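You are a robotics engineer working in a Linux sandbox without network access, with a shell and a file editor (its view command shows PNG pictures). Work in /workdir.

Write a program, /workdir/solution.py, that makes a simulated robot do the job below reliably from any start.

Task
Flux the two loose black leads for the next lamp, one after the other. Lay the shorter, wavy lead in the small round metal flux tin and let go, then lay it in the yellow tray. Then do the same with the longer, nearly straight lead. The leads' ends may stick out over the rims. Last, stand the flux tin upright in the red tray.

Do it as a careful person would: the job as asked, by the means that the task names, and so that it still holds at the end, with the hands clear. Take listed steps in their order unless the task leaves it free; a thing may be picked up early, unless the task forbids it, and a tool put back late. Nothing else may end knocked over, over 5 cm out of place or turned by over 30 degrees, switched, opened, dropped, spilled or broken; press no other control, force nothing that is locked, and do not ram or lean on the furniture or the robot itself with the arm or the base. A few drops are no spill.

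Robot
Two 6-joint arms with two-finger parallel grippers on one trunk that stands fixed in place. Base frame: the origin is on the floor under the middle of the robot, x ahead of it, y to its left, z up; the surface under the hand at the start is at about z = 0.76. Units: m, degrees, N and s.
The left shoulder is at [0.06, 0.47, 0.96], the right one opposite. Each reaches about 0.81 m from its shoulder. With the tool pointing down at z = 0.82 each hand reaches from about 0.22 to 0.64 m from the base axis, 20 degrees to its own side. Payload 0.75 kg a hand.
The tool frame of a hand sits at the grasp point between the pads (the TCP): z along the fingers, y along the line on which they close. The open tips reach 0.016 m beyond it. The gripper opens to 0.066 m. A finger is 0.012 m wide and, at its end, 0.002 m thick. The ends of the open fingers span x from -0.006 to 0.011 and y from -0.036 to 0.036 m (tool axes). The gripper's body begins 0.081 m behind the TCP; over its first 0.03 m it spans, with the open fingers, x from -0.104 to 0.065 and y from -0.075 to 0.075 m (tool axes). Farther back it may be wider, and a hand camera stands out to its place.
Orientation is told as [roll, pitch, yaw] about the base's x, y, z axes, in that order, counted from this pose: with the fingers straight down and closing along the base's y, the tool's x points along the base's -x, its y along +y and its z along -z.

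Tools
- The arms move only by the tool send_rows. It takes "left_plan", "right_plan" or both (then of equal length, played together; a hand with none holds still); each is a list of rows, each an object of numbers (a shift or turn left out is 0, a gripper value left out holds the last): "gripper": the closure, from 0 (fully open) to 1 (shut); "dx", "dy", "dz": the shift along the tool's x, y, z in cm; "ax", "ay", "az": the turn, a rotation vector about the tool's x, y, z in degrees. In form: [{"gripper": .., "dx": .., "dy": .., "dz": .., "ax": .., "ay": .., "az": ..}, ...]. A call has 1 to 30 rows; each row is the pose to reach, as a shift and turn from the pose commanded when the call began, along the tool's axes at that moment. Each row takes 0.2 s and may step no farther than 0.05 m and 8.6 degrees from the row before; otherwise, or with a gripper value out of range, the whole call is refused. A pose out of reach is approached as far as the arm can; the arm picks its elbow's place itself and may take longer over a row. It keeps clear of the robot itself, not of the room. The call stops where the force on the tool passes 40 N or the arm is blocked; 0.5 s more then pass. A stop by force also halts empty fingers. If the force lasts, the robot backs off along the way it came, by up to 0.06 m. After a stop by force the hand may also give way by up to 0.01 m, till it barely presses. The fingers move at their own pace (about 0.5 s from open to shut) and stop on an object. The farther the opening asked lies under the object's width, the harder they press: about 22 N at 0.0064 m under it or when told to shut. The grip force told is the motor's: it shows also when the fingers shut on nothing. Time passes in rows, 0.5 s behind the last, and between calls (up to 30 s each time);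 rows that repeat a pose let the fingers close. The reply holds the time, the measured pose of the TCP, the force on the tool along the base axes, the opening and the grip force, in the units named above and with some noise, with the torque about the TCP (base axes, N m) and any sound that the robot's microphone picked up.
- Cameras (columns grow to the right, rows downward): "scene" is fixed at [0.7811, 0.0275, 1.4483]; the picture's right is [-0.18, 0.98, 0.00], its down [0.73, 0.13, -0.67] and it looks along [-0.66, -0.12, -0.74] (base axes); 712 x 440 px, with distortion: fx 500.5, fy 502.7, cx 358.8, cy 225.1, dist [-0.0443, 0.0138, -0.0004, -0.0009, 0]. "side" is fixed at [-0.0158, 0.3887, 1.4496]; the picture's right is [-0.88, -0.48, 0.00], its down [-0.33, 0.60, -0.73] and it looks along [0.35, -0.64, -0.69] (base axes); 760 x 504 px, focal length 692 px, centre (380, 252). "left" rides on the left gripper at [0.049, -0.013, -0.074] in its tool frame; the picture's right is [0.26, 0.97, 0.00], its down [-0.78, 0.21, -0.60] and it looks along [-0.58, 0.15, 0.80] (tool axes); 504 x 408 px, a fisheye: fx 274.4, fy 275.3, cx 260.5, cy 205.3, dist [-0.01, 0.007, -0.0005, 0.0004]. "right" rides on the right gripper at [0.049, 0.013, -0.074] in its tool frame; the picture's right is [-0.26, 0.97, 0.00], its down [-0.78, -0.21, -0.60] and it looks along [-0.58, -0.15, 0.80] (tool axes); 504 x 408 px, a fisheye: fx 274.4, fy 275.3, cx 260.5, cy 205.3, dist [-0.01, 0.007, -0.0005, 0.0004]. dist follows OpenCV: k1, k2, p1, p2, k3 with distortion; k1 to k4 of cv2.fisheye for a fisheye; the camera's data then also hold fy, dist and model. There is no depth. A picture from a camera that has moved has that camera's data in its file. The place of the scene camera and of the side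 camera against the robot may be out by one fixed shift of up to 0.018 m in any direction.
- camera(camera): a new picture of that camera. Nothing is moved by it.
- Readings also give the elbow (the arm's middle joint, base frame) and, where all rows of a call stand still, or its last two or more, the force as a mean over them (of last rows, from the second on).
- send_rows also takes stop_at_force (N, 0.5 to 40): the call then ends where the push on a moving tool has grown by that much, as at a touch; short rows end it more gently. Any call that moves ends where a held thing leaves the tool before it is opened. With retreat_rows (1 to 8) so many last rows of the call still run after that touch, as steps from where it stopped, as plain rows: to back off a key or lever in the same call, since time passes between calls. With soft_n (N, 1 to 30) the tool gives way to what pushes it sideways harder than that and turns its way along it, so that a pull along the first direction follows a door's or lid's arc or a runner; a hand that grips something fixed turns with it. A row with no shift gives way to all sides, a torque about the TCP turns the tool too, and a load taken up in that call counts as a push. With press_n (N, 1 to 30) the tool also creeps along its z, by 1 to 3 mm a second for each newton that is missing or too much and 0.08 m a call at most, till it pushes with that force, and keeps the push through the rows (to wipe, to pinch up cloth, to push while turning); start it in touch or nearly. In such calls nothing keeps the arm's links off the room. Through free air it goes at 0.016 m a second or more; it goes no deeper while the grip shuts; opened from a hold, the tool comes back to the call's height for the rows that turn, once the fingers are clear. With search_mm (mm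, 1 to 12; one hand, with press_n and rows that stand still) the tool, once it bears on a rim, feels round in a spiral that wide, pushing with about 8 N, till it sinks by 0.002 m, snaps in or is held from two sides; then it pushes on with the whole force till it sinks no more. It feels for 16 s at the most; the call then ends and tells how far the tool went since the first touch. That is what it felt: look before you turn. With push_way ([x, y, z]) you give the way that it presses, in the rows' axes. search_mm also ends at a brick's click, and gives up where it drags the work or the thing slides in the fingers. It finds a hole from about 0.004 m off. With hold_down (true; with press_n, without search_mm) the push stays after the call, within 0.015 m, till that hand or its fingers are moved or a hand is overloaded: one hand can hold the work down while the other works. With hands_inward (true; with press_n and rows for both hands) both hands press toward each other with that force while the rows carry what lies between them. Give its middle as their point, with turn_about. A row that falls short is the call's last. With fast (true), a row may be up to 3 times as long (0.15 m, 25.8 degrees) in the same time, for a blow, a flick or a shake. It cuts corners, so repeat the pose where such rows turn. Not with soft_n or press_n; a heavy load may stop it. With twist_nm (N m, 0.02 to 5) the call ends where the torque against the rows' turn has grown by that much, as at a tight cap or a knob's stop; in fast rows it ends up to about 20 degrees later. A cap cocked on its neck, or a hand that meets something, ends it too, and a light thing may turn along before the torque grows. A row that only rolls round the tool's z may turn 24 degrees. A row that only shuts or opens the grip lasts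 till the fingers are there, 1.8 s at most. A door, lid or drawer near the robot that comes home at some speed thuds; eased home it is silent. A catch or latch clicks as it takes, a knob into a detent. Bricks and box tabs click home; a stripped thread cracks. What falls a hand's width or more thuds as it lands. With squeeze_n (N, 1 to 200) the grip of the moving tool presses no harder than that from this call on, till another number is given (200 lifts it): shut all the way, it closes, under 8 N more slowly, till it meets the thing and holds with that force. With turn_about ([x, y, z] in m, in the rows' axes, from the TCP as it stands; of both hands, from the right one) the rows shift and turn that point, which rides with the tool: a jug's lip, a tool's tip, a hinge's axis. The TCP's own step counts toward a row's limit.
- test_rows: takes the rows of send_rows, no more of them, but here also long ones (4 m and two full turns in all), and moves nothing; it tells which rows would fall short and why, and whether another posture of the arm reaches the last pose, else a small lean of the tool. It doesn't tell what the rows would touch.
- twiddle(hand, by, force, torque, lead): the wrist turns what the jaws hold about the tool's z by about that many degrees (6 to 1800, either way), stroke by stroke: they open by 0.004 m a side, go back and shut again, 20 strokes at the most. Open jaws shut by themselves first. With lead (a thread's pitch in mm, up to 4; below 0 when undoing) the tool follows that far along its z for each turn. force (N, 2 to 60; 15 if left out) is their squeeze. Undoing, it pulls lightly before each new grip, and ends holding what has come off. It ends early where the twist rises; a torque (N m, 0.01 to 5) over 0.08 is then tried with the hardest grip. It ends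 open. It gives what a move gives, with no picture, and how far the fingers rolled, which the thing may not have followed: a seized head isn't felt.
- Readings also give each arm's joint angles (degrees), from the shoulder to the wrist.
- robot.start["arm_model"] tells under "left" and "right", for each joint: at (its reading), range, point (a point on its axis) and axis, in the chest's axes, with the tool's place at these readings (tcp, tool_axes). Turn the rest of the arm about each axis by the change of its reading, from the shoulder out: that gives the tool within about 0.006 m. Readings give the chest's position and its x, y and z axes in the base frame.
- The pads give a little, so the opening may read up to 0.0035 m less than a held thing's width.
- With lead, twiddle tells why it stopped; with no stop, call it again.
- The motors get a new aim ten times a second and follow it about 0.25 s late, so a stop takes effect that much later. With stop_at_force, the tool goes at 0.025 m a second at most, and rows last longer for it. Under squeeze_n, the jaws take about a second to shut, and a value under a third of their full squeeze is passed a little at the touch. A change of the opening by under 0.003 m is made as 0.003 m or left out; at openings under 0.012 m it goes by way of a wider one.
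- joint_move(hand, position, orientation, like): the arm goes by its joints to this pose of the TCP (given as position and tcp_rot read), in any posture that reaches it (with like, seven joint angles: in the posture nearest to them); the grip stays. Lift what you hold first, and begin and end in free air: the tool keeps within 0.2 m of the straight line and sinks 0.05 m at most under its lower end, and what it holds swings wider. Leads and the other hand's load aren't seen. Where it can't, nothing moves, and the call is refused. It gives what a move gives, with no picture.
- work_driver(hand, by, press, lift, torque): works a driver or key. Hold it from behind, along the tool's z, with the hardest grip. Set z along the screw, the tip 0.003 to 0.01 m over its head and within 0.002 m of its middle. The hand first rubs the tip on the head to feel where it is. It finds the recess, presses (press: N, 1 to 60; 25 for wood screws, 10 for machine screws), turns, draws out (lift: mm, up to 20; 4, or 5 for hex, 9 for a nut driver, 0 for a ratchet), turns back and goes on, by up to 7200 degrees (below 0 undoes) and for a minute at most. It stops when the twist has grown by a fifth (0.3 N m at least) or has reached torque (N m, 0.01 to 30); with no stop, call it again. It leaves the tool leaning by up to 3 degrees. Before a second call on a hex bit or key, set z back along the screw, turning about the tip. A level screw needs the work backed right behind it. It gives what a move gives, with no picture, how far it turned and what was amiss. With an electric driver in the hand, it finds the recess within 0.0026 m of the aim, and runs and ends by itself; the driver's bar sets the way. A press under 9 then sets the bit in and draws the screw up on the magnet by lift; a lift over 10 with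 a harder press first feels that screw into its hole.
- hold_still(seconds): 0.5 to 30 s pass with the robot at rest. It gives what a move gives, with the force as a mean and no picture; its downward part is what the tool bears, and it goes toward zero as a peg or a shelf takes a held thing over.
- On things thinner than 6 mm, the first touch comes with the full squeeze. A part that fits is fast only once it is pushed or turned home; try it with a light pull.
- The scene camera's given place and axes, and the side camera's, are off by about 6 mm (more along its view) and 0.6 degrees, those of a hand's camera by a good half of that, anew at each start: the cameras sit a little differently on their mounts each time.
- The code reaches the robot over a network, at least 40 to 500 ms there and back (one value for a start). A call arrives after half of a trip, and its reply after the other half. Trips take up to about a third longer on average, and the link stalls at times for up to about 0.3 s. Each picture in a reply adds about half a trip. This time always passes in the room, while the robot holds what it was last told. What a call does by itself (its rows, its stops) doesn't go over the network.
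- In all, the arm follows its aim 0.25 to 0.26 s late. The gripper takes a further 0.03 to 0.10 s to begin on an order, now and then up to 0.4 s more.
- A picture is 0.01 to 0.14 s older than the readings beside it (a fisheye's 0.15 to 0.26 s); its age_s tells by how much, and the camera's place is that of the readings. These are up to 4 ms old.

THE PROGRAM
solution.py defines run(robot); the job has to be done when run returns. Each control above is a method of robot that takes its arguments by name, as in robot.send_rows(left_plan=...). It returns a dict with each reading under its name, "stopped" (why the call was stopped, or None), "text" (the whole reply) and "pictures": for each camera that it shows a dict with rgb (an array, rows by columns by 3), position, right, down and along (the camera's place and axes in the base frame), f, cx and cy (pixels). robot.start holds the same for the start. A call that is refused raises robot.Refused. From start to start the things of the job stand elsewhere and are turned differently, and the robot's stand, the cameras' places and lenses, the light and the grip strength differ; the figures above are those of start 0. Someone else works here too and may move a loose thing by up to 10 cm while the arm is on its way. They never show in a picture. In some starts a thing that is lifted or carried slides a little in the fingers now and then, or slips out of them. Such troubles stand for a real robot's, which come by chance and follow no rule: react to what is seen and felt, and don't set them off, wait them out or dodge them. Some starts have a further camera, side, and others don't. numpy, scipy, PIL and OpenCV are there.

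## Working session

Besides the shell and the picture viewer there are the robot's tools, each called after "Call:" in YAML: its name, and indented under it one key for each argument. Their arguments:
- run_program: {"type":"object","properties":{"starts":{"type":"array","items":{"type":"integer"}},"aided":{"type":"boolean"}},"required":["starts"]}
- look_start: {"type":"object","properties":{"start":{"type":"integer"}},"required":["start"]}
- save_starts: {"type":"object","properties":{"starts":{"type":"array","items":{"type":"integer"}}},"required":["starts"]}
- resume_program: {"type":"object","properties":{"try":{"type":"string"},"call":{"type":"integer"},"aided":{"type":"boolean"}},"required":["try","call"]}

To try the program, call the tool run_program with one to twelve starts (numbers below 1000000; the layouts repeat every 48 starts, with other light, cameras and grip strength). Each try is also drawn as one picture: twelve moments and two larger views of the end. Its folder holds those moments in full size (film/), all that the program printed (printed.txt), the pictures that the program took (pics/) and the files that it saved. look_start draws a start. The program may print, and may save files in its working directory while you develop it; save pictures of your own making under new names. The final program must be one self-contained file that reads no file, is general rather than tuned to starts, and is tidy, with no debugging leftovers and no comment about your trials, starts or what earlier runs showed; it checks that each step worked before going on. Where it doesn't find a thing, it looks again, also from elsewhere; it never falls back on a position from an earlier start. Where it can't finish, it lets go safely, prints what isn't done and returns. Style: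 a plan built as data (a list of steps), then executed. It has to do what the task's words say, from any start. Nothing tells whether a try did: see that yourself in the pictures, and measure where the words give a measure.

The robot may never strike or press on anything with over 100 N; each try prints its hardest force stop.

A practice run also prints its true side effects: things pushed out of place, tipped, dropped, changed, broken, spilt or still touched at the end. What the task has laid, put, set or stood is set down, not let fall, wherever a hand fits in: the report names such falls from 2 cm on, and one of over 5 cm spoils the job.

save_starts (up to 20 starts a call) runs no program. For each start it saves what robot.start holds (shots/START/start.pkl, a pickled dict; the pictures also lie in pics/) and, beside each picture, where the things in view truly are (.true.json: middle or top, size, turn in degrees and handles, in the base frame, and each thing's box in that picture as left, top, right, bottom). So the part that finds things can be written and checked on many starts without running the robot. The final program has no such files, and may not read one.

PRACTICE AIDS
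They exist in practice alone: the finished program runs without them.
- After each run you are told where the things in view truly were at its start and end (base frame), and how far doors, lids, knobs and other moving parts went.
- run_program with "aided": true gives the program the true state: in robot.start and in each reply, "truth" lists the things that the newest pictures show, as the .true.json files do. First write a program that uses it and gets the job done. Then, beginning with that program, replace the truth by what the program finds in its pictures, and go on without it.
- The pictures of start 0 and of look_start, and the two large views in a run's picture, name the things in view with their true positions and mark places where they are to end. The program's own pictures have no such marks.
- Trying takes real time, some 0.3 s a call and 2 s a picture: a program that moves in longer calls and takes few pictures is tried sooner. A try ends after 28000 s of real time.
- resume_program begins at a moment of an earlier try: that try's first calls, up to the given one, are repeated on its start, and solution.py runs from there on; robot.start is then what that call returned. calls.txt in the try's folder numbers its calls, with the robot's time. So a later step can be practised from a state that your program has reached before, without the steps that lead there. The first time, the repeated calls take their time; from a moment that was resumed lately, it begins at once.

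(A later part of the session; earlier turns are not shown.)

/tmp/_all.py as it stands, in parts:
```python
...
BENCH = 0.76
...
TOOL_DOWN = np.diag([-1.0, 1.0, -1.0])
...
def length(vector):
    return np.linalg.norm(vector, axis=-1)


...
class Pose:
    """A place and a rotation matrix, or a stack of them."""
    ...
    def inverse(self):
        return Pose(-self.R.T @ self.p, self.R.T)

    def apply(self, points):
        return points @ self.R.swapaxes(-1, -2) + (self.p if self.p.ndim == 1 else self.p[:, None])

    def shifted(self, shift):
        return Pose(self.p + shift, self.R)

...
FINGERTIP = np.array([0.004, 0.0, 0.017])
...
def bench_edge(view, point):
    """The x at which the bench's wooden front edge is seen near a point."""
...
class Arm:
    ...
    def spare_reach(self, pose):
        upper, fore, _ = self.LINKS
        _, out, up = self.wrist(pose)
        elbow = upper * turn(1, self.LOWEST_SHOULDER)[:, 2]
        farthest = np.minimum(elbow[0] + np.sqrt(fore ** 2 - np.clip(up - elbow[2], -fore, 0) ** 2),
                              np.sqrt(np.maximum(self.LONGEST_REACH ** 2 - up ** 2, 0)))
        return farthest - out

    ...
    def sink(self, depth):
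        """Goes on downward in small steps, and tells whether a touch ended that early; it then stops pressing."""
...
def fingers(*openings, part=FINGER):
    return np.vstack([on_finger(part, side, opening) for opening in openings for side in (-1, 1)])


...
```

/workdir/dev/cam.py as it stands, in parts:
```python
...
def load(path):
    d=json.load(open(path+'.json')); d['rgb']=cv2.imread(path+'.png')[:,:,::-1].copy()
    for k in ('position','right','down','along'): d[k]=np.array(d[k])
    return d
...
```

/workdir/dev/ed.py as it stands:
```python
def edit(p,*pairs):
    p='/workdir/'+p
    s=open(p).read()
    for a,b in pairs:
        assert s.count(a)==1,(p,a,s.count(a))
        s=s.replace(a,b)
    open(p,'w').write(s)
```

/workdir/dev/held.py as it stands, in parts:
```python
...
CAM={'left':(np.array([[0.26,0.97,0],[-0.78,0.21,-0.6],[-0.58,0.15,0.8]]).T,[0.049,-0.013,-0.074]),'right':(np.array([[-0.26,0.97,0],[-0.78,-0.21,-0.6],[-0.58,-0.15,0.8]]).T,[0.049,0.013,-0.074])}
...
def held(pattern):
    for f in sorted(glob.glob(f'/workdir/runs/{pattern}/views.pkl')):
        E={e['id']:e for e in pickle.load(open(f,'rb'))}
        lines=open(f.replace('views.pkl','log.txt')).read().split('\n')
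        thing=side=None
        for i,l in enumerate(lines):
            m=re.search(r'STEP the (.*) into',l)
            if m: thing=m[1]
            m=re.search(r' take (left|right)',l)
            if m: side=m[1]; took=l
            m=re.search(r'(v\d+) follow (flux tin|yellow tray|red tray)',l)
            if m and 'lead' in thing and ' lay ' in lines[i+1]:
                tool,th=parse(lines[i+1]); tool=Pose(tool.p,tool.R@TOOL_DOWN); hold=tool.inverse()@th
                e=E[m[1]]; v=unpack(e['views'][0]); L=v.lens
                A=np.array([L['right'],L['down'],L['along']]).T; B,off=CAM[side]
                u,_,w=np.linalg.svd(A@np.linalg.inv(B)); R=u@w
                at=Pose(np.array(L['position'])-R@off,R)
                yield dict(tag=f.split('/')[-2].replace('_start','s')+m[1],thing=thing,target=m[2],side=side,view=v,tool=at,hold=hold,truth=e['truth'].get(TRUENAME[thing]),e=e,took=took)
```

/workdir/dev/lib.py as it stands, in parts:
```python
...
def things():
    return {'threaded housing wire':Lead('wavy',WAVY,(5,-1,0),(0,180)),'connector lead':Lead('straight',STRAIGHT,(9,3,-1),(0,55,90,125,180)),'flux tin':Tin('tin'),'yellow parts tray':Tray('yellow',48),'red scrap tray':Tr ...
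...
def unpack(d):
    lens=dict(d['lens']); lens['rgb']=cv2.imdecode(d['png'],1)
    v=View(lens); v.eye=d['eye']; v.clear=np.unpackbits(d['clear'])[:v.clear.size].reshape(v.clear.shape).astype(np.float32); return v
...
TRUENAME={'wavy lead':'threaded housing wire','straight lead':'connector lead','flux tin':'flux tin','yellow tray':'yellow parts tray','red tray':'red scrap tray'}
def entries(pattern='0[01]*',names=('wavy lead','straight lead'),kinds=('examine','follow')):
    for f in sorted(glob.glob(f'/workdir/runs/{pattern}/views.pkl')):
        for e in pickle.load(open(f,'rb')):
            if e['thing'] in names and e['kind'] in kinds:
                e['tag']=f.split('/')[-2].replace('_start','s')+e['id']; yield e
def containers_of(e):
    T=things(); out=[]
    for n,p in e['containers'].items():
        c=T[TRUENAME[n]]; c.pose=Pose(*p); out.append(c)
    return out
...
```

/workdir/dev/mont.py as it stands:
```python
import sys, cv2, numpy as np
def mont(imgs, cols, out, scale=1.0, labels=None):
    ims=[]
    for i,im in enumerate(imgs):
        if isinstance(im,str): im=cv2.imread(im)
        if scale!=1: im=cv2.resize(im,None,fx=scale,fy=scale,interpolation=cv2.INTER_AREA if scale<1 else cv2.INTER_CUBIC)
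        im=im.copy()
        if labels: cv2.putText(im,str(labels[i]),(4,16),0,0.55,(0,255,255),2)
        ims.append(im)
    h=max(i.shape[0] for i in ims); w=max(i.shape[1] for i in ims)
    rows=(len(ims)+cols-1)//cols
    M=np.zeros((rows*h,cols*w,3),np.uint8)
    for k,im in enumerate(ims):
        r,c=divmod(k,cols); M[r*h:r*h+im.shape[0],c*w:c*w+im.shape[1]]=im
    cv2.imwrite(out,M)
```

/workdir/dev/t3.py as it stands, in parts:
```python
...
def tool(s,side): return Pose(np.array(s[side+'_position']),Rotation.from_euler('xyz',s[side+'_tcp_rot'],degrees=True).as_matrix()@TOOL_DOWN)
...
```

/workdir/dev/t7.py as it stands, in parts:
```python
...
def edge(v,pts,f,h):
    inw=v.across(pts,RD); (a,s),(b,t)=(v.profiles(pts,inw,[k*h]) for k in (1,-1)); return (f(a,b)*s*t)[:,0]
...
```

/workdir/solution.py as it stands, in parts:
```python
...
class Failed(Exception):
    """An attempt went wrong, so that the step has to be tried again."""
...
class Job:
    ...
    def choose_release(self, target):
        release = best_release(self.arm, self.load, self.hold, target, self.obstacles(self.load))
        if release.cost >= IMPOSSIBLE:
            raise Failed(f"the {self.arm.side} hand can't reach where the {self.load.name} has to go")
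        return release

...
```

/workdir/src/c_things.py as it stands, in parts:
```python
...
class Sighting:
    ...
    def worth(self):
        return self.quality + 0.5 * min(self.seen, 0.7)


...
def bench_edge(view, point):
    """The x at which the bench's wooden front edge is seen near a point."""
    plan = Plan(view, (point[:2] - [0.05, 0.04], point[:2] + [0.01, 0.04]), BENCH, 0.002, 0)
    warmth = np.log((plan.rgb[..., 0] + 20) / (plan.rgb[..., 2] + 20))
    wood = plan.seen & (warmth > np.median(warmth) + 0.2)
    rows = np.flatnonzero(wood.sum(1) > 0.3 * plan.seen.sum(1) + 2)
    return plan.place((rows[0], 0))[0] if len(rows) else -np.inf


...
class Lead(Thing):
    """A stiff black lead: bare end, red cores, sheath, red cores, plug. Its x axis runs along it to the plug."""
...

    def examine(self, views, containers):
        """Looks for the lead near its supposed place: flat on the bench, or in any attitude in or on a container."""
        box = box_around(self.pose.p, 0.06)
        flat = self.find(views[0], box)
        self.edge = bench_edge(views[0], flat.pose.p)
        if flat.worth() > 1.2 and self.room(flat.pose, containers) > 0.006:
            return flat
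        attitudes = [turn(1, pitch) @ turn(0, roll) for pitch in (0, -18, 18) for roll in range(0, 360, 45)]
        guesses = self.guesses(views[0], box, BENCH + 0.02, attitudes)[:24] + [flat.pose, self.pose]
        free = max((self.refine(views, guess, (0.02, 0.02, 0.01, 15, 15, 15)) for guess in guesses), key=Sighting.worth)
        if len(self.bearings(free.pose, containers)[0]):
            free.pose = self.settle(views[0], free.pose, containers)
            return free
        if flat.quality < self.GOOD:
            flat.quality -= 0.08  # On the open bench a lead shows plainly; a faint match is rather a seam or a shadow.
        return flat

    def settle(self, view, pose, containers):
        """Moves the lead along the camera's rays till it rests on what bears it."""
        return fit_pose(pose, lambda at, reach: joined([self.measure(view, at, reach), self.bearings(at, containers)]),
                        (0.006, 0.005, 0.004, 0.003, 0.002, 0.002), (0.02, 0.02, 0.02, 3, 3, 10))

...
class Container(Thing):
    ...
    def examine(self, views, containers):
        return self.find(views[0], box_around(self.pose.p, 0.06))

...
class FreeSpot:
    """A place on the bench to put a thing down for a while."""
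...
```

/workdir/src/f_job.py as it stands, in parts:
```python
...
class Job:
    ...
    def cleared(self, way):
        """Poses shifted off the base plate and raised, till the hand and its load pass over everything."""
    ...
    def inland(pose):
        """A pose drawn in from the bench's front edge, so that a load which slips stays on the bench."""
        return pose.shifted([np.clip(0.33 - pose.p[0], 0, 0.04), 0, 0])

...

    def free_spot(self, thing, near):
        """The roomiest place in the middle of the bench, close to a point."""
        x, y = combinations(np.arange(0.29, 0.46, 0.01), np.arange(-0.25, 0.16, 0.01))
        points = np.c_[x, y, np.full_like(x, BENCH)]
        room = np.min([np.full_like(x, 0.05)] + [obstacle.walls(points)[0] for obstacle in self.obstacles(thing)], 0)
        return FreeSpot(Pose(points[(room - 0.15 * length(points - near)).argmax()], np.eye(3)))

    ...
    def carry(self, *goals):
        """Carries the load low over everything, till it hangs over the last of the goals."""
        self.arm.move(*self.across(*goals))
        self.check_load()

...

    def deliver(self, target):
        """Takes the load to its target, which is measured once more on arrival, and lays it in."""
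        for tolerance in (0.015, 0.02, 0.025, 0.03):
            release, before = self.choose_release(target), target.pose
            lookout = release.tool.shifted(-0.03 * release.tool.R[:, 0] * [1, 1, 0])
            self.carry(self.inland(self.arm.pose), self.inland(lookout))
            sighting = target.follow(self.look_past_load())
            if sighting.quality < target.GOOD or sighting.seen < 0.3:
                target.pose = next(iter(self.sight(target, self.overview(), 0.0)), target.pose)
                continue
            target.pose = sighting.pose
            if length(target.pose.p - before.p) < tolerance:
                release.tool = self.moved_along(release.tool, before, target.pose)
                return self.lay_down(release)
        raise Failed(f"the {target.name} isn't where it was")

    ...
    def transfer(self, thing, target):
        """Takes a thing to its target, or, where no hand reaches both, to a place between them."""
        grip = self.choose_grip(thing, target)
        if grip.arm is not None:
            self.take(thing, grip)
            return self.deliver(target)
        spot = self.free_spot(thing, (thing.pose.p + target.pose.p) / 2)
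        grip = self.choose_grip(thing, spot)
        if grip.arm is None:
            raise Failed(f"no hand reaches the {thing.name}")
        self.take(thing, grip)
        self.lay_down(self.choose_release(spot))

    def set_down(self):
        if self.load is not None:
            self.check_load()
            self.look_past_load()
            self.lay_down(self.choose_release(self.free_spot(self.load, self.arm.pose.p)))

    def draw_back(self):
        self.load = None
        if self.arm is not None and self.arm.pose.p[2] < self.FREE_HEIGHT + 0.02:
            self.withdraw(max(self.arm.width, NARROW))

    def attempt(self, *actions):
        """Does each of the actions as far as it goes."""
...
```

```bash
cd /workdir/dev; cat > t51.py <<'E'
from lib import *
rows=[]
for pat in ('01[7-9]*','02[0-4]*','034*'):
  for e in entries(pat,kinds=('examine',)):
    p=Pose(*e['after']); v=unpack(e['views'][0]); x=bench_edge(v,p.p)
    th=things()[TRUENAME[e['thing']]]
    room=th.room(p,containers_of(e))
    if np.isfinite(x): rows.append((e['tag'],e['thing'],round(x*1000),(p.p*1000).round(0),round(room*1000)))
    else: rows.append(None)
print(len(rows),sum(r is not None for r in rows))
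R=[r for r in rows if r]
print('free-lying:',sorted(r[2] for r in R if r[4]>6))
print('at containers:',sorted(r[2] for r in R if r[4]<=6))
for r in R:
    if r[4]>6: print(r)
E
python t51.py
```

```text
859 451
free-lying: [175, 180, 185, 185, 186, 186, 187, 188, 188, 190, 193, 193, 193, 193, 193, 194, 194, 194, 195, 197, 197, 201, 202, 206, 229, 231, 233, 233, 233, 233, 234, 235, 235, 236, 237, 237, 237, 238, 238, 239, 239, 240, 240, 241, 241, 241, 241, 241, 241, 241, 241, 242, 242, 243, 243, 243, 244, 244, 244, 245, 245, 245, 246, 246, 247, 248, 249, 250, 255, 257, 283, 284, 456, 456, 456, 466, 470, 511, 517]
at containers: [190, 191, 193, 193, 193, 193, 193, 193, 194, 194, 194, 194, 194, 195, 195, 195, 195, 196, 197, 197, 197, 197, 197, 198, 198, 198, 199, 199, 225, 225, 226, 226, 226, 229, 229, 230, 234, 234, 234, 235, 237, 238, 238, 238, 238, 239, 239, 239, 239, 240, 240, 240, 240, 240, 241, 241, 241, 241, 241, 241, 241, 242, 242, 242, 242, 242, 243, 243, 243, 243, 243, 243, 243, 243, 244, 244, 244, 244, 244, 245, 245, 245, 245, 245, 246, 246, 246, 246, 247, 247, 248, 248, 248, 248, 249, 249, 250, 251, 251, 252, 254, 255, 256, 256, 257, 259, 260, 260, 261, 262, 263, 263, 264, 265, 272, 273, 274, 274, 274, 275, 275, 275, 278, 279, 279, 284, 285, 286, 287, 287, 289, 290, 290, 290, 291, 292, 292, 292, 292, 293, 293, 294, 294, 295, 295, 295, 297, 298, 298, 299, 299, 299, 299, 299, 299, 299, 299, 300, 300, 300, 300, 301, 301, 301, 301, 301, 302, 302, 303, 303, 303, 304, 304, 305, 305, 305, 306, 306, 306, 306, 306, 307, 307, 307, 307, 308, 308, 308, 308, 309, 309, 309, 310, 310, 310, 311, 311, 312, 312, 313, 315, 316, 317, 317, 320, 320, 322, 322, 322, 324, 325, 325, 325, 327, 327, 328, 329, 335, 335, 339, 341, 343, 344, 345, 345, 346, 347, 347, 348, 349, 351, 355, 356,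 358, 360, 361, 361, 361, 362, 362, 363, 363, 363, 363, 363, 363, 364, 364, 364, 365, 365, 365, 366, 366, 366, 366, 366, 366, 368, 368, 368, 369, 369, 369, 369, 369, 370, 372, 372, 372, 372, 373, 374, 374, 374, 374, 375, 375, 377, 377, 378, 379, 379, 379, 379, 380, 380, 380, 381, 381, 381, 381, 381, 382, 382, 383, 383, 383, 383, 383, 384, 385, 385, 386, 386, 387, 388, 389, 389, 389, 389, 391, 392, 392, 392, 393, 393, 393, 395, 395, 395, 395, 396, 396, 397, 397, 397, 398, 398, 398, 399, 399, 399, 400, 400, 401, 401, 401, 401, 401, 402, 404, 404, 408, 408, 408, 409, 418, 418, 422, 426, 426, 427, 429, 431, 431, 432, 433, 433, 434, 437, 437, 437, 438, 439, 441, 446, 448, 456, 471, 474, 478]
('017s1v04', 'wavy lead', 175, array([225.,  61., 763.]), 35)
('017s10v04', 'wavy lead', 250, array([252.,  44., 762.]), 94)
('017s12v04', 'wavy lead', 193, array([231.,  79., 763.]), 80)
('017s12v05', 'wavy lead', 188, array([228.,  85., 762.]), 75)
('017s17v04', 'wavy lead', 244, array([266.,  92., 762.]), 54)
('017s17v05', 'wavy lead', 243, array([265.,  90., 762.]), 53)
('017s28v04', 'wavy lead', 193, array([243.,  67., 763.]), 37)
('017s28v05', 'wavy lead', 195, array([245.,  66., 763.]), 39)
('018s76v04', 'wavy lead', 193, array([243.,  67., 763.]), 38)
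('018s76v05', 'wavy lead', 193, array([243.,  66., 763.]), 32)
('019s58v04', 'wavy lead', 245, array([249.,  45., 763.]), 95)
('019s60v04', 'wavy lead', 194, array([232.,  80., 763.]), 77)
('019s60v05', 'wavy lead', 187, array([229.,  86., 762.]), 74)
('019s64v04', 'wavy lead', 257, array([307., 100., 762.]), 49)
('020s65v04', 'wavy lead', 243, array([265.,  92., 762.]), 57)
('020s65v05', 'wavy lead', 243, array([265.,  92., 763.]), 55)
('020s66v04', 'wavy lead', 193, array([225., -12., 763.]), 20)
('020s66v05', 'wavy lead', 197, array([225.,   3., 762.]), 20)
('020s67v04', 'wavy lead', 241, array([273.,  51., 762.]), 60)
('020s71v13', 'straight lead', 202, array([ 252., -195.,  763.]), 25)
('020s72v04', 'wavy lead', 246, array([296.,  84., 762.]), 42)
('020s72v05', 'wavy lead', 241, array([291.,  91., 763.]), 45)
('020s72v14', 'straight lead', 239, array([ 289., -290.,  762.]), 158)
('020s74v13', 'straight lead', 188, array([ 232., -211.,  763.]), 101)
('020s74v14', 'straight lead', 201, array([ 239., -199.,  762.]), 71)
('020s77v04', 'wavy lead', 190, array([212.,  68., 763.]), 58)
('020s77v05', 'wavy lead', 186, array([210.,  58., 763.]), 57)
('021s49v04', 'wavy lead', 180, array([220.,  60., 764.]), 44)
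('021s51v04', 'wavy lead', 242, array([292., -62., 762.]), 16)
('021s80v04', 'wavy lead', 206, array([256.,  87., 762.]), 73)
('021s81v04', 'wavy lead', 194, array([218., 165., 762.]), 98)
('021s81v05', 'wavy lead', 197, array([221., 179., 762.]), 102)
('023s15v24', 'straight lead', 239, array([251., -55., 763.]), 11)
('023s15v25', 'straight lead', 236, array([248.,  27., 763.]), 10)
('023s15v26', 'straight lead', 233, array([233.,  71., 763.]), 34)
('023s15v27', 'straight lead', 231, array([245., 113., 763.]), 56)
('023s15v28', 'straight lead', 456, array([506., 229., 763.]), 98)
('023s15v29', 'straight lead', 238, array([ 246., -193.,  763.]), 29)
('023s15v30', 'straight lead', 233, array([ 245., -145.,  763.]), 12)
('023s15v31', 'straight lead', 238, array([ 250., -139.,  763.]), 8)
('023s15v32', 'straight lead', 233, array([245., -50., 763.]), 13)
('023s15v35', 'straight lead', 511, array([561., 236., 763.]), 61)
('023s15v37', 'straight lead', 466, array([516., 231., 763.]), 72)
('023s15v38', 'straight lead', 470, array([520., 224., 763.]), 68)
('023s15v40', 'straight lead', 456, array([506., 229., 763.]), 114)
('023s15v41', 'straight lead', 244, array([256.,  70., 763.]), 29)
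('023s15v46', 'straight lead', 241, array([253.,  80., 763.]), 46)
('023s15v47', 'straight lead', 248, array([256.,  51., 763.]), 29)
('023s15v52', 'straight lead', 237, array([245.,  37., 763.]), 15)
('023s15v53', 'straight lead', 233, array([245.,  81., 763.]), 30)
('023s15v54', 'straight lead', 244, array([256., 109., 763.]), 51)
('023s15v59', 'straight lead', 246, array([258., 152., 763.]), 107)
('023s15v64', 'straight lead', 241, array([253., 156., 763.]), 112)
('023s15v65', 'straight lead', 245, array([257., 102., 763.]), 59)
('023s15v66', 'straight lead', 249, array([257.,  81., 763.]), 47)
('023s15v68', 'straight lead', 237, array([ 251., -126.,  763.]), 10)
('023s15v69', 'straight lead', 235, array([ 243., -218.,  763.]), 45)
('023s15v70', 'straight lead', 240, array([ 248., -218.,  763.]), 45)
('023s15v71', 'straight lead', 234, array([ 246., -177.,  763.]), 13)
('023s15v72', 'straight lead', 235, array([ 245., -214.,  763.]), 40)
('023s15v73', 'straight lead', 241, array([ 253., -296.,  763.]), 113)
('023s15v75', 'straight lead', 517, array([ 539., -439.,  763.]), 285)
('023s15v79', 'straight lead', 456, array([506., 228., 763.]), 112)
('023s15v80', 'straight lead', 237, array([ 251., -113.,  763.]), 11)
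('023s15v81', 'straight lead', 242, array([ 252., -178.,  763.]), 10)
('023s15v82', 'straight lead', 241, array([ 247., -214.,  763.]), 45)
('023s15v87', 'straight lead', 240, array([ 246., -252.,  763.]), 81)
('023s15v92', 'straight lead', 241, array([ 249., -272.,  763.]), 99)
('023s15v93', 'straight lead', 229, array([ 247., -235.,  763.]), 63)
('023s49v04', 'wavy lead', 185, array([223.,  61., 762.]), 40)
('023s97v04', 'wavy lead', 186, array([226.,  63., 763.]), 33)
('024s58v04', 'wavy lead', 245, array([249.,  45., 762.]), 95)
('024s99v04', 'wavy lead', 241, array([291., -62., 762.]), 26)
('034s106v04', 'wavy lead', 247, array([249.,  45., 762.]), 96)
('034s108v04', 'wavy lead', 194, array([232.,  81., 763.]), 79)
('034s108v05', 'wavy lead', 185, array([227.,  85., 762.]), 76)
('034s111v18', 'straight lead', 284, array([334., -33., 763.]), 19)
('034s111v19', 'straight lead', 283, array([333., -34., 763.]), 19)
('034s112v04', 'wavy lead', 255, array([305., 101., 762.]), 48)
```

```bash
cd /workdir/dev; cat > t52.py <<'E'
from held import *
rows=[]
for pat in ('01[7-9]*','02[0-4]*','034*'):
  for f in sorted(glob.glob(f'/workdir/runs/{pat}/views.pkl')):
    E={e['id']:e for e in pickle.load(open(f,'rb'))}
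    for l in open(f.replace('views.pkl','log.txt')):
        m=re.search(r'STEP the (.*) into',l)
        if m: thing=m[1]
        m=re.search(r' take (left|right)',l)
        if m: side=m[1]
        m=re.search(r'(v\d+) follow (flux tin|yellow tray|red tray) q(\S+) s(\S+)',l)
        if m and m[2]!=thing:
            e=E[m[1]]; L=e['views'][0]['lens']
            A=np.array([L['right'],L['down'],L['along']]).T; B,off=CAM[side]
            u,_,w=np.linalg.svd(A@np.linalg.inv(B)); R=u@w
            at=Pose(np.array(L['position'])-R@off,R)
            t=at.inverse().apply(e['before'][0])*1000
            rows.append((f.split('/')[-2]+m[1],thing,m[2],float(m[3]),float(m[4]),*t,np.degrees(np.arcsin(R[2,0])),np.degrees(np.arcsin(R[2,1]))))
for key in (('wavy lead','flux tin'),('straight lead','flux tin'),('wavy lead','yellow tray'),('straight lead','yellow tray'),('flux tin','red tray')):
    R=[r for r in rows if r[1:3]==key]; A=np.array([r[3:] for r in R])
    print(key,len(R),'q',np.percentile(A[:,0],[0,5,50]),'s',np.percentile(A[:,1],[0,5,25,50,95]),'x',np.percentile(A[:,2],[0,5,50,95,100]).round(0),'y',np.percentile(A[:,3],[0,50,100]).round(0),'z',np.percentile(A[:,4],[0,50,100]).round(0))
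    for lo,hi in ((-99,0),(0,10),(10,20),(20,30),(30,40),(40,50),(50,60),(60,200)):
        B=A[(A[:,2]>=lo)&(A[:,2]<hi)]
        if len(B): print(f'     x {lo}..{hi} n={len(B)} seen',np.percentile(B[:,1],[0,50,100]).round(2),'q',np.percentile(B[:,0],[0,50]).round(2))
E
python t52.py
```

```text
('wavy lead', 'flux tin') 73 q [0.32  0.916 0.97 ] s [0.65 0.69 0.75 0.81 1.  ] x [ 6. 10. 33. 47. 48.] y [-37.  -5.  24.] z [37. 52. 64.]
     x 0..10 n=4 seen [0.71 0.71 0.77] q [0.91 0.94]
     x 10..20 n=7 seen [0.77 0.79 0.96] q [0.89 0.96]
     x 20..30 n=17 seen [0.77 0.9  1.  ] q [0.94 0.97]
     x 30..40 n=33 seen [0.65 0.83 1.  ] q [0.32 0.97]
     x 40..50 n=12 seen [0.67 0.73 0.81] q [0.9  0.96]
('straight lead', 'flux tin') 74 q [0.91 0.94 0.96] s [0.65  0.65  0.795 0.88  1.   ] x [-8. 12. 32. 48. 55.] y [-23.   3.  44.] z [47. 64. 94.]
     x -99..0 n=1 seen [0.65 0.65 0.65] q [0.97 0.97]
     x 0..10 n=2 seen [0.81 0.83 0.85] q [0.94 0.96]
     x 10..20 n=6 seen [0.79 0.83 0.96] q [0.95 0.96]
     x 20..30 n=24 seen [0.83 1.   1.  ] q [0.94 0.96]
     x 30..40 n=28 seen [0.73 0.86 1.  ] q [0.91 0.96]
     x 40..50 n=11 seen [0.65 0.69 0.75] q [0.94 0.96]
     x 50..60 n=2 seen [0.67 0.68 0.69] q [0.96 0.96]
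('wavy lead', 'yellow tray') 74 q [0.88 0.91 0.94] s [0.41   0.4665 0.5    0.55   0.72  ] x [-9.  2. 35. 54. 77.] y [-38.  -7.  49.] z [23. 41. 76.]
     x -99..0 n=4 seen [0.5  0.62 0.72] q [0.94 0.95]
     x 0..10 n=6 seen [0.54 0.59 0.71] q [0.93 0.94]
     x 10..20 n=6 seen [0.49 0.57 0.69] q [0.91 0.94]
     x 20..30 n=7 seen [0.48 0.51 0.73] q [0.91 0.95]
     x 30..40 n=33 seen [0.44 0.55 0.73] q [0.92 0.94]
     x 40..50 n=13 seen [0.47 0.59 0.72] q [0.88 0.94]
     x 50..60 n=2 seen [0.52 0.57 0.62] q [0.93 0.94]
     x 60..200 n=3 seen [0.41 0.46 0.52] q [0.91 0.93]
('straight lead', 'yellow tray') 86 q [-0.01  0.86  0.92] s [0.     0.3125 0.55   0.64   0.81  ] x [-22.  -4.  26.  78. 151.] y [-35.   1.  33.] z [29. 64. 87.]
     x -99..0 n=11 seen [0.47 0.6  0.73] q [0.9  0.92]
     x 0..10 n=19 seen [0.58 0.66 0.73] q [0.9  0.93]
     x 10..20 n=11 seen [0.52 0.73 0.79] q [0.85 0.92]
     x 20..30 n=7 seen [0.57 0.71 0.86] q [0.9  0.91]
     x 30..40 n=7 seen [0.68 0.81 0.9 ] q [0.91 0.93]
     x 40..50 n=5 seen [0.55 0.6  0.81] q [0.9  0.93]
     x 50..60 n=6 seen [0.5  0.55 0.65] q [0.9  0.94]
     x 60..200 n=20 seen [0.   0.44 0.59] q [-0.01  0.91]
('flux tin', 'red tray') 78 q [0.89   0.9485 0.97  ] s [0.34 0.36 0.41 0.46 0.54] x [20. 25. 33. 40. 45.] y [-36.  23.  51.] z [44. 52. 56.]
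     x 10..20 n=1 seen [0.48 0.48 0.48] q [0.96 0.96]
     x 20..30 n=15 seen [0.46 0.49 0.59] q [0.94 0.97]
     x 30..40 n=58 seen [0.34 0.43 0.57] q [0.89 0.97]
     x 40..50 n=4 seen [0.49 0.5  0.54] q [0.96 0.97]
```

```bash
cd /workdir/dev; python - <<'E'
from ed import edit
edit('src/c_things.py',
('''        self.edge = bench_edge(views[0], flat.pose.p)
        if flat.worth() > 1.2 and self.room(flat.pose, containers) > 0.006:
''','''        room = self.room(flat.pose, containers)
        self.edge = bench_edge(views[0], flat.pose.p) if room > 0.015 else -np.inf
        if flat.worth() > 1.2 and room > 0.006:
'''),
('''    """The x at which the bench's wooden front edge is seen near a point."""''',
 '''    """The x at which the bench's wooden front edge is seen near a point that lies clear of the containers."""'''),
('''            free.pose = self.settle(views[0], free.pose, containers)
''','''            free.pose, self.edge = self.settle(views[0], free.pose, containers), -np.inf
'''))
edit('src/f_job.py',
('''    def free_spot(self, thing, near):
        """The roomiest place in the middle of the bench, close to a point."""''',
'''    def free_spot(self, thing, near, arms):
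        """The roomiest place in the middle of the bench, close to a point and in easy reach of the arms."""'''),
('''        return FreeSpot(Pose(points[(room - 0.15 * length(points - near)).argmax()], np.eye(3)))''',
'''        spare = np.min([np.minimum(arm.spare_reach(Pose(points, TOOL_DOWN)), 0) for arm in arms], 0)
        return FreeSpot(Pose(points[(room + 0.5 * spare - 0.15 * length(points - near)).argmax()], np.eye(3)))'''),
('''self.free_spot(thing, (thing.pose.p + target.pose.p) / 2)''','''self.free_spot(thing, (thing.pose.p + target.pose.p) / 2, self.arms)'''),
('''self.free_spot(self.load, self.arm.pose.p)))''','''self.free_spot(self.load, self.arm.pose.p, [self.arm])))'''),
('''    def draw_back(self):
        self.load = None
''','''    def draw_back(self):
        """Frees the hand; what it still holds is first lowered where it is."""
        held, self.load = self.load, None
        if held is not None:
            self.arm.sink(self.arm.pose.apply(FINGERTIP)[2] - BENCH)
'''),
('''    def deliver(self, target):
''','''    def lookout(self, tool, target):
        """A pose of the tool, moved along its x till the hand's camera sees the target beside the fingers."""
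        behind = self.cleared([tool])[0].inverse().apply(target.pose.p)[0]
        level = tool.R[:, 0] * [1, 1, 0]
        return tool.shifted((behind - 0.03) * level / (level @ level))

    def deliver(self, target):
'''),
('''            lookout = release.tool.shifted(-0.03 * release.tool.R[:, 0] * [1, 1, 0])
            self.carry(self.inland(self.arm.pose), self.inland(lookout))
''','''            self.carry(self.inland(self.arm.pose), self.inland(self.lookout(release.tool, target)))
'''))
E
cd ..; sh dev/build.sh; awk 'length>120' src/[a-y]_*.py; cat dev/resume.py; sed -n 165,175p runs/034_start108/calls.txt | cut -c1-200
```

```text
1526 solution.py


# ---- development harness: go on from the middle of a try, with only the straight lead's last step
_run3 = run
MODE = "out"
_perform = Job.perform
def _only(job, step):
    if step.thing.name != 'straight lead' or step.target.name != 'yellow tray' or _S.get('did'): return True
    _S['did'] = True; step.thing.lifted = True
    job.in_doubt = list(job.containers)
    if MODE == 'out':
        while job.in_doubt: job.locate(job.in_doubt.pop(0))
        thing = step.thing; job.locate(thing); first = thing.pose
        spot = FreeSpot(Pose(np.array([0.27, 0.08, BENCH]), np.eye(3)))
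        grip = job.choose_grip(thing, spot); job.take(thing, grip); job.lay_down(job.choose_release(spot))
    return _perform(job, step)
Job.perform = _only
class _Resumed:
    def __init__(self, r):
        self._r = r; self.Refused = r.Refused
        arms = [Arm(r, s) for s in ('left', 'right')]
        for a in arms:
            a.move(a.pose.raised(0.05), opening=a.OPEN); a.park()
        pics = {}
        for name in ('scene', 'side', 'left', 'right'):
            try: reply = r.camera(camera=name); pics[name] = reply['pictures'][name]
            except Exception: pass
        self.start = dict(r.hold_still(seconds=0.5), pictures=pics); self.arms = arms
    def __getattr__(self, n): return getattr(self._r, n)
_ainit = Arm.__init__
def run(robot):
    r = _Resumed(robot)
    def init(arm, robot, side):
        _ainit(arm, robot, side); arm.command = r.arms[side == 'right'].command
    Arm.__init__ = init
    _run3(r)
165 316.9 s send_rows
166 317.9 s send_rows
167 319.0 s send_rows
168 320.1 s send_rows
169 321.1 s send_rows
170 322.8 s send_rows
171 324.8 s send_rows
172 328.8 s send_rows
173 328.9 s camera
174 330.0 s camera
175 330.3 s camera
```

```bash
cd /workdir/dev; python - <<'E'
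from ed import edit
edit('src/c_things.py',
('''    def examine(self, views, containers):
        """Looks for the lead near its supposed place: flat on the bench, or in any attitude in or on a container."""
''','''    def examine(self, views, containers):
        """Looks for the lead near its supposed place and, where it lies clear of containers, for the bench's edge."""
        sighting = self.best_match(views, containers)
        clear = self.room(sighting.pose, containers) > 0.015
        self.edge = bench_edge(views[0], sighting.pose.p) if clear else -np.inf
        return sighting

    def best_match(self, views, containers):
        """The lead as it fits the views best: flat on the bench, or in any attitude in or on a container."""
'''),
('''        room = self.room(flat.pose, containers)
        self.edge = bench_edge(views[0], flat.pose.p) if room > 0.015 else -np.inf
        if flat.worth() > 1.2 and room > 0.006:
''','''        if flat.worth() > 1.2 and self.room(flat.pose, containers) > 0.006:
'''),
('''    """The x at which the bench's wooden front edge is seen near a point that lies clear of the containers."""''',
'''    """The x at which the bench's wooden front edge is seen near a point."""'''),
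('''            free.pose, self.edge = self.settle(views[0], free.pose, containers), -np.inf
''','''            free.pose = self.settle(views[0], free.pose, containers)
'''))
E
cat > faults.py <<'E'


# ---- development harness: forced faults
_F = dict(n=0)
_deliver, _set_down, _anchors = Job.deliver, Job.set_down, Lead.anchors
def _bad_deliver(job, target):
    key = (job.load.name, target.name)
    if key not in _F and target.name != 'flux tin':
        _F[key] = True
        release = job.choose_release(target)
        job.carry(job.inland(job.arm.pose), job.inland(job.lookout(release.tool, target)))
        _F['hard'] = job.load.name == 'wavy lead'
        raise Failed('forced fault')
    return _deliver(job, target)
def _bad_set_down(job):
    if _F.pop('hard', False): raise Failed('forced fault in set_down')
    return _set_down(job)
def _bad_anchors(lead):
    p, t, up, cost = _anchors(lead)
    if lead.name == 'straight lead' and ('straight lead', 'yellow tray') in _F and not _F.get('off'):
        cost = cost + 30 * (abs(lead.sheath[1:-1] - lead.middle) < 0.045)
    return p, t, up, cost
Job.deliver, Job.set_down, Lead.anchors = _bad_deliver, _bad_set_down, _bad_anchors
E
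cd ..; sh dev/build.sh; awk 'length>120' src/[a-y]_*.py; cat dev/faults.py >> solution.py
```

```text
1531 solution.py
```

Call:
run_program:
  starts: [108,113,114,115]
  aided: true

```text
start 108: the program ran to its end; ended at 612 s after 331 calls; force stops 0; side effects: none; picture: runs/035_start108/film.png
truly, at the start (base frame, m): threaded housing wire middle [0.232, 0.082, 0.765], turned -92.0 degrees; flux tin middle [0.311, -0.052, 0.771], turned 116.0 degrees; yellow parts tray middle [0.443, 0.049, 0.774], turned -89.0 degrees; connector lead middle [0.312, -0.201, 0.762], turned -75.0 degrees; red scrap tray middle [0.469, -0.163, 0.774], turned -174.0 degrees; tester switch middle [0.542, -0.26, 0.786], turned to -11.0 degrees (shut -11.0, open 11.0); board offcut middle [0.281, 0.213, 0.761], turned -124.0 degrees; board offcut middle [0.272, 0.231, 0.761], turned -96.0 degrees; board offcut middle [0.249, 0.249, 0.761], turned 173.0 degrees; tester clamp arm middle [0.674, -0.2, 0.876], turned to 105.0 degrees (shut 0.0, open 105.0); fan rotor middle [0.5, -0.46, 0.844], turned to 0.1 degrees (shut 0.0, open 360.0); long-nose pliers middle [0.474, 0.227, 0.766], turned -90.0 degrees; fan switch middle [0.454, -0.42, 0.776], turned to -11.0 degrees (shut -11.0, open 11.0); long-nose pliers handle middle [0.44, 0.235, 0.766], turned to 0.0 degrees (shut 14.0, open 0.0); fume extractor fan middle [0.5, -0.46, 0.837], turned -90.0 degrees; wire stripper handle middle [0.297, 0.311, 0.765], turned to -0.0 degrees (shut 38.0, open 0.0)
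truly, at the end (base frame, m): threaded housing wire middle [0.432, 0.046, 0.769], turned 135.0 degrees; flux tin middle [0.469, -0.159, 0.775], turned 145.0 degrees; yellow parts tray middle [0.432, 0.052, 0.774], turned -85.0 degrees; connector lead middle [0.441, 0.015, 0.778], turned -45.0 degrees; red scrap tray middle [0.47, -0.163, 0.774], turned -174.0 degrees; wire stripper handle middle [0.297, 0.311, 0.765], turned to -0.0 degrees (shut 38.0, open 0.0); board offcut middle [0.273, 0.327, 0.761], turned -176.0 degrees; soldering iron middle [0.426, 0.55, 0.861], turned 52.0 degrees; wire stripper middle [0.362, 0.312, 0.764], turned -88.0 degrees; led strip middle [0.262, 0.439, 0.764], turned -88.0 degrees; led strip middle [0.278, 0.452, 0.766], turned -90.0 degrees; led strip middle [0.252, 0.44, 0.763], turned 94.0 degrees; led strip middle [0.319, 0.469, 0.765], turned 106.0 degrees; board offcut middle [0.249, 0.249, 0.761], turned 173.0 degrees; led strip middle [0.303, 0.478, 0.763], turned 89.0 degrees; led strip middle [0.287, 0.483, 0.766], turned -90.0 degrees
truly, parts that move: tester switch turns from -11 (shut) to 11 (open) degrees: -11 at the start, -11 to -11 on the way, -11 at the end; tester clamp arm turns from 0 (shut) to 105 (open) degrees: 105 at the start, 105 to 105 on the way, 105 at the end; fan rotor turns from 0 (shut) to 360 (open) degrees: 0.1 at the start, 0.1 to 0.1 on the way, 0.1 at the end; fan switch turns from -11 (shut) to 11 (open) degrees: -11 at the start, -11 to -11 on the way, -11 at the end; long-nose pliers handle turns from 14 (shut) to 0 (open) degrees: 0 at the start, 0 to 0 on the way, 0 at the end; wire stripper handle turns from 38 (shut) to 0 (open) degrees: -0 at the start, -0 to -0 on the way, -0 at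 the end; solder reel turns from 0 (shut) to 360 (open) degrees: -0 at the start, -0 to -0 on the way, -0 at the end
Taking the wavy lead into the yellow tray: forced fault.
While letting go: forced fault in set_down.
Taking the straight lead into the yellow tray: forced fault.
Taking the flux tin into the red tray: forced fault.
All done.
calls 331 pics 63 t 611.6 real 806

start 113: the program ran to its end; ended at 583 s after 340 calls; force stops 0; side effects: none; picture: runs/035_start113/film.png
truly, at the start (base frame, m): threaded housing wire middle [0.264, 0.1, 0.765], turned 70.0 degrees; flux tin middle [0.288, -0.039, 0.771], turned -51.0 degrees; yellow parts tray middle [0.456, 0.081, 0.774], turned -28.0 degrees; connector lead middle [0.338, -0.219, 0.762], turned 53.0 degrees; red scrap tray middle [0.51, -0.08, 0.774], turned -90.0 degrees; board offcut middle [0.331, 0.213, 0.761], turned -124.0 degrees; long-nose pliers middle [0.524, 0.227, 0.766], turned -90.0 degrees; board offcut middle [0.322, 0.231, 0.761], turned -96.0 degrees; long-nose pliers handle middle [0.49, 0.235, 0.766], turned to 0.0 degrees (shut 14.0, open 0.0); insulation scrap middle [0.342, 0.262, 0.761], turned -122.0 degrees; board offcut middle [0.299, 0.249, 0.761], turned 173.0 degrees; bag of black screws middle [0.474, 0.285, 0.773]; wire stripper middle [0.412, 0.312, 0.764], turned -88.0 degrees; insulation scrap middle [0.302, 0.277, 0.761], turned -144.0 degrees; wire stripper handle middle [0.347, 0.311, 0.765], turned to -0.0 degrees (shut 38.0, open 0.0); board offcut middle [0.323, 0.327, 0.761], turned -176.0 degrees
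truly, at the end (base frame, m): threaded housing wire middle [0.448, 0.068, 0.769], turned 129.0 degrees; flux tin middle [0.506, -0.081, 0.775], turned -125.0 degrees; yellow parts tray middle [0.449, 0.07, 0.774], turned -28.0 degrees; connector lead middle [0.438, 0.093, 0.783], turned 135.0 degrees; red scrap tray middle [0.509, -0.081, 0.774], turned -90.0 degrees; board offcut middle [0.323, 0.327, 0.761], turned -176.0 degrees; wire stripper handle middle [0.347, 0.311, 0.765], turned to -0.0 degrees (shut 38.0, open 0.0); led strip middle [0.311, 0.439, 0.764], turned -88.0 degrees; led strip middle [0.302, 0.44, 0.763], turned 94.0 degrees; led strip middle [0.328, 0.452, 0.766], turned -90.0 degrees; board offcut middle [0.299, 0.249, 0.761], turned 173.0 degrees; led strip middle [0.293, 0.47, 0.761], turned -90.0 degrees; board offcut middle [0.322, 0.231, 0.761], turned -96.0 degrees; led strip middle [0.328, 0.478, 0.762], turned -91.0 degrees; led strip middle [0.337, 0.483, 0.766], turned -90.0 degrees; led strip middle [0.368, 0.469, 0.765], turned 106.0 degrees
truly, parts that move: long-nose pliers handle turns from 14 (shut) to 0 (open) degrees: 0 at the start, 0 to 0 on the way, 0 at the end; wire stripper handle turns from 38 (shut) to 0 (open) degrees: -0 at the start, -0 to -0 on the way, -0 at the end; solder reel turns from 0 (shut) to 360 (open) degrees: -0 at the start, -0 to -0 on the way, -0 at the end; tester switch turns from -11 (shut) to 11 (open) degrees: -11 at the start, -11 to -11 on the way, -11 at the end; fan switch turns from -11 (shut) to 11 (open) degrees: -11 at the start, -11 to -11 on the way, -11 at the end; fan rotor turns from 0 (shut) to 360 (open) degrees: 0.1 at the start, 0.1 to 0.1 on the way, 0.1 at the end; tester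 clamp arm turns from 0 (shut) to 105 (open) degrees: 105 at the start, 105 to 105 on the way, 105 at the end
Taking the wavy lead into the yellow tray: forced fault.
While letting go: forced fault in set_down.
Taking the straight lead into the yellow tray: forced fault.
Taking the flux tin into the red tray: forced fault.
All done.
calls 340 pics 62 t 582.8 real 765

start 114: the program ran to its end; ended at 652 s after 381 calls; force stops 0; side effects: none; picture: runs/035_start114/film.png
truly, at the start (base frame, m): threaded housing wire middle [0.223, -0.004, 0.765], turned 93.0 degrees; flux tin middle [0.29, -0.013, 0.771], turned -107.0 degrees; yellow parts tray middle [0.463, 0.107, 0.774], turned 170.0 degrees; connector lead middle [0.356, -0.239, 0.762], turned -154.0 degrees; red scrap tray middle [0.46, -0.08, 0.774], turned -90.0 degrees; long-nose pliers handle middle [0.44, 0.235, 0.766], turned to 0.0 degrees (shut 14.0, open 0.0); long-nose pliers middle [0.474, 0.227, 0.766], turned -90.0 degrees; bag of black screws middle [0.424, 0.285, 0.773]; board offcut middle [0.281, 0.213, 0.761], turned -124.0 degrees; wire stripper middle [0.362, 0.312, 0.764], turned -88.0 degrees; board offcut middle [0.272, 0.231, 0.761], turned -96.0 degrees; tester switch middle [0.542, -0.26, 0.786], turned to -11.0 degrees (shut -11.0, open 11.0); board offcut middle [0.249, 0.249, 0.761], turned 173.0 degrees; wire stripper handle middle [0.297, 0.311, 0.765], turned to -0.0 degrees (shut 38.0, open 0.0); bag of nylon washers middle [0.469, 0.326, 0.777]; board offcut middle [0.273, 0.327, 0.761], turned -176.0 degrees
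truly, at the end (base frame, m): threaded housing wire middle [0.457, 0.098, 0.769], turned 5.0 degrees; flux tin middle [0.464, -0.079, 0.775], turned -156.0 degrees; yellow parts tray middle [0.459, 0.106, 0.774], turned 172.0 degrees; connector lead middle [0.473, 0.101, 0.784], turned -22.0 degrees; red scrap tray middle [0.461, -0.078, 0.774], turned -90.0 degrees; wire stripper handle middle [0.297, 0.311, 0.765], turned to -0.0 degrees (shut 38.0, open 0.0); board offcut middle [0.273, 0.327, 0.761], turned -176.0 degrees; wire stripper middle [0.362, 0.312, 0.764], turned -88.0 degrees; soldering iron middle [0.426, 0.55, 0.861], turned 52.0 degrees; led strip middle [0.262, 0.439, 0.764], turned -88.0 degrees; led strip middle [0.278, 0.452, 0.766], turned -90.0 degrees; led strip middle [0.252, 0.44, 0.763], turned 94.0 degrees; led strip middle [0.319, 0.469, 0.765], turned 106.0 degrees; board offcut middle [0.272, 0.231, 0.761], turned -96.0 degrees; bag of black screws middle [0.424, 0.285, 0.773]; led strip middle [0.303, 0.478, 0.763], turned 89.0 degrees
truly, parts that move: long-nose pliers handle turns from 14 (shut) to 0 (open) degrees: 0 at the start, 0 to 0 on the way, -0 at the end; tester switch turns from -11 (shut) to 11 (open) degrees: -11 at the start, -11 to -11 on the way, -11 at the end; wire stripper handle turns from 38 (shut) to 0 (open) degrees: -0 at the start, -0 to -0 on the way, -0 at the end; fan rotor turns from 0 (shut) to 360 (open) degrees: 0.1 at the start, 0.1 to 0.1 on the way, 0.1 at the end; fan switch turns from -11 (shut) to 11 (open) degrees: -11 at the start, -11 to -11 on the way, -11 at the end; solder reel turns from 0 (shut) to 360 (open) degrees: -0 at the start, -0 to -0 on the way, -0 at the end; tester clamp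 arm turns from 0 (shut) to 105 (open) degrees: 105 at the start, 105 to 105 on the way, 105 at the end
Taking the wavy lead into the yellow tray: forced fault.
While letting go: forced fault in set_down.
Taking the wavy lead into the yellow tray: the wavy lead isn't in the fingers.
Taking the wavy lead into the yellow tray: the wavy lead isn't in the fingers.
Taking the wavy lead into the yellow tray: the wavy lead isn't in the fingers.
Taking the straight lead into the yellow tray: forced fault.
Taking the flux tin into the red tray: forced fault.
All done.
calls 381 pics 79 t 651.6 real 857

start 115: the program ran to its end; ended at 674 s after 332 calls; force stops 0; side effects: none; picture: runs/035_start115/film.png
truly, at the start (base frame, m): threaded housing wire middle [0.275, 0.056, 0.765], turned -116.0 degrees; flux tin middle [0.285, -0.084, 0.771], turned -39.0 degrees; yellow parts tray middle [0.515, 0.053, 0.774], turned 6.0 degrees; connector lead middle [0.321, -0.183, 0.762], turned 34.0 degrees; red scrap tray middle [0.51, -0.13, 0.774], turned -90.0 degrees; board offcut middle [0.331, 0.163, 0.761], turned -124.0 degrees; board offcut middle [0.322, 0.181, 0.761], turned -96.0 degrees; board offcut middle [0.299, 0.199, 0.761], turned 173.0 degrees; insulation scrap middle [0.342, 0.212, 0.761], turned -122.0 degrees; insulation scrap middle [0.302, 0.227, 0.761], turned -144.0 degrees; long-nose pliers middle [0.524, 0.177, 0.766], turned -90.0 degrees; long-nose pliers handle middle [0.49, 0.185, 0.766], turned to 0.0 degrees (shut 14.0, open 0.0); wire stripper handle middle [0.347, 0.261, 0.765], turned to -0.0 degrees (shut 38.0, open 0.0); wire stripper middle [0.412, 0.262, 0.764], turned -88.0 degrees; bag of black screws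 middle [0.474, 0.235, 0.773]; insulation scrap middle [0.295, 0.27, 0.761], turned -178.0 degrees
truly, at the end (base frame, m): threaded housing wire middle [0.508, 0.055, 0.769], turned 45.0 degrees; flux tin middle [0.512, -0.133, 0.775], turned -95.0 degrees; yellow parts tray middle [0.513, 0.054, 0.774], turned 7.0 degrees; connector lead middle [0.482, 0.054, 0.779], turned 179.0 degrees; red scrap tray middle [0.512, -0.129, 0.774], turned -90.0 degrees; led strip middle [0.312, 0.389, 0.764], turned -88.0 degrees; led strip middle [0.302, 0.39, 0.763], turned 94.0 degrees; led strip middle [0.328, 0.402, 0.766], turned -90.0 degrees; soldering iron middle [0.476, 0.5, 0.861], turned 52.0 degrees; led strip middle [0.293, 0.42, 0.761], turned -90.0 degrees; led strip middle [0.337, 0.433, 0.766], turned -90.0 degrees; led strip middle [0.368, 0.419, 0.765], turned 106.0 degrees; led strip middle [0.353, 0.428, 0.763], turned 89.0 degrees; board offcut middle [0.323, 0.277, 0.761], turned -176.0 degrees; wire stripper handle middle [0.347, 0.261, 0.765], turned to -0.0 degrees (shut 38.0, open 0.0); led strip middle [0.366, 0.431, 0.761], turned -90.0 degrees
truly, parts that move: long-nose pliers handle turns from 14 (shut) to 0 (open) degrees: 0 at the start, 0 to 0 on the way, 0 at the end; wire stripper handle turns from 38 (shut) to 0 (open) degrees: -0 at the start, -0 to -0 on the way, -0 at the end; solder reel turns from 0 (shut) to 360 (open) degrees: -0 at the start, -0 to -0 on the way, -0 at the end; tester switch turns from -11 (shut) to 11 (open) degrees: -11 at the start, -11 to -11 on the way, -11 at the end; fan switch turns from -11 (shut) to 11 (open) degrees: -11 at the start, -11 to -11 on the way, -11 at the end; fan rotor turns from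 0 (shut) to 360 (open) degrees: 0.1 at the start, 0.1 to 0.1 on the way, 0.1 at the end; tester clamp arm turns from 0 (shut) to 105 (open) degrees: 105 at the start, 105 to 105 on the way, 105 at the end
Taking the wavy lead into the yellow tray: forced fault.
While letting go: forced fault in set_down.
Taking the straight lead into the yellow tray: forced fault.
Taking the flux tin into the red tray: forced fault.
All done.
calls 332 pics 66 t 673.6 real 855
```

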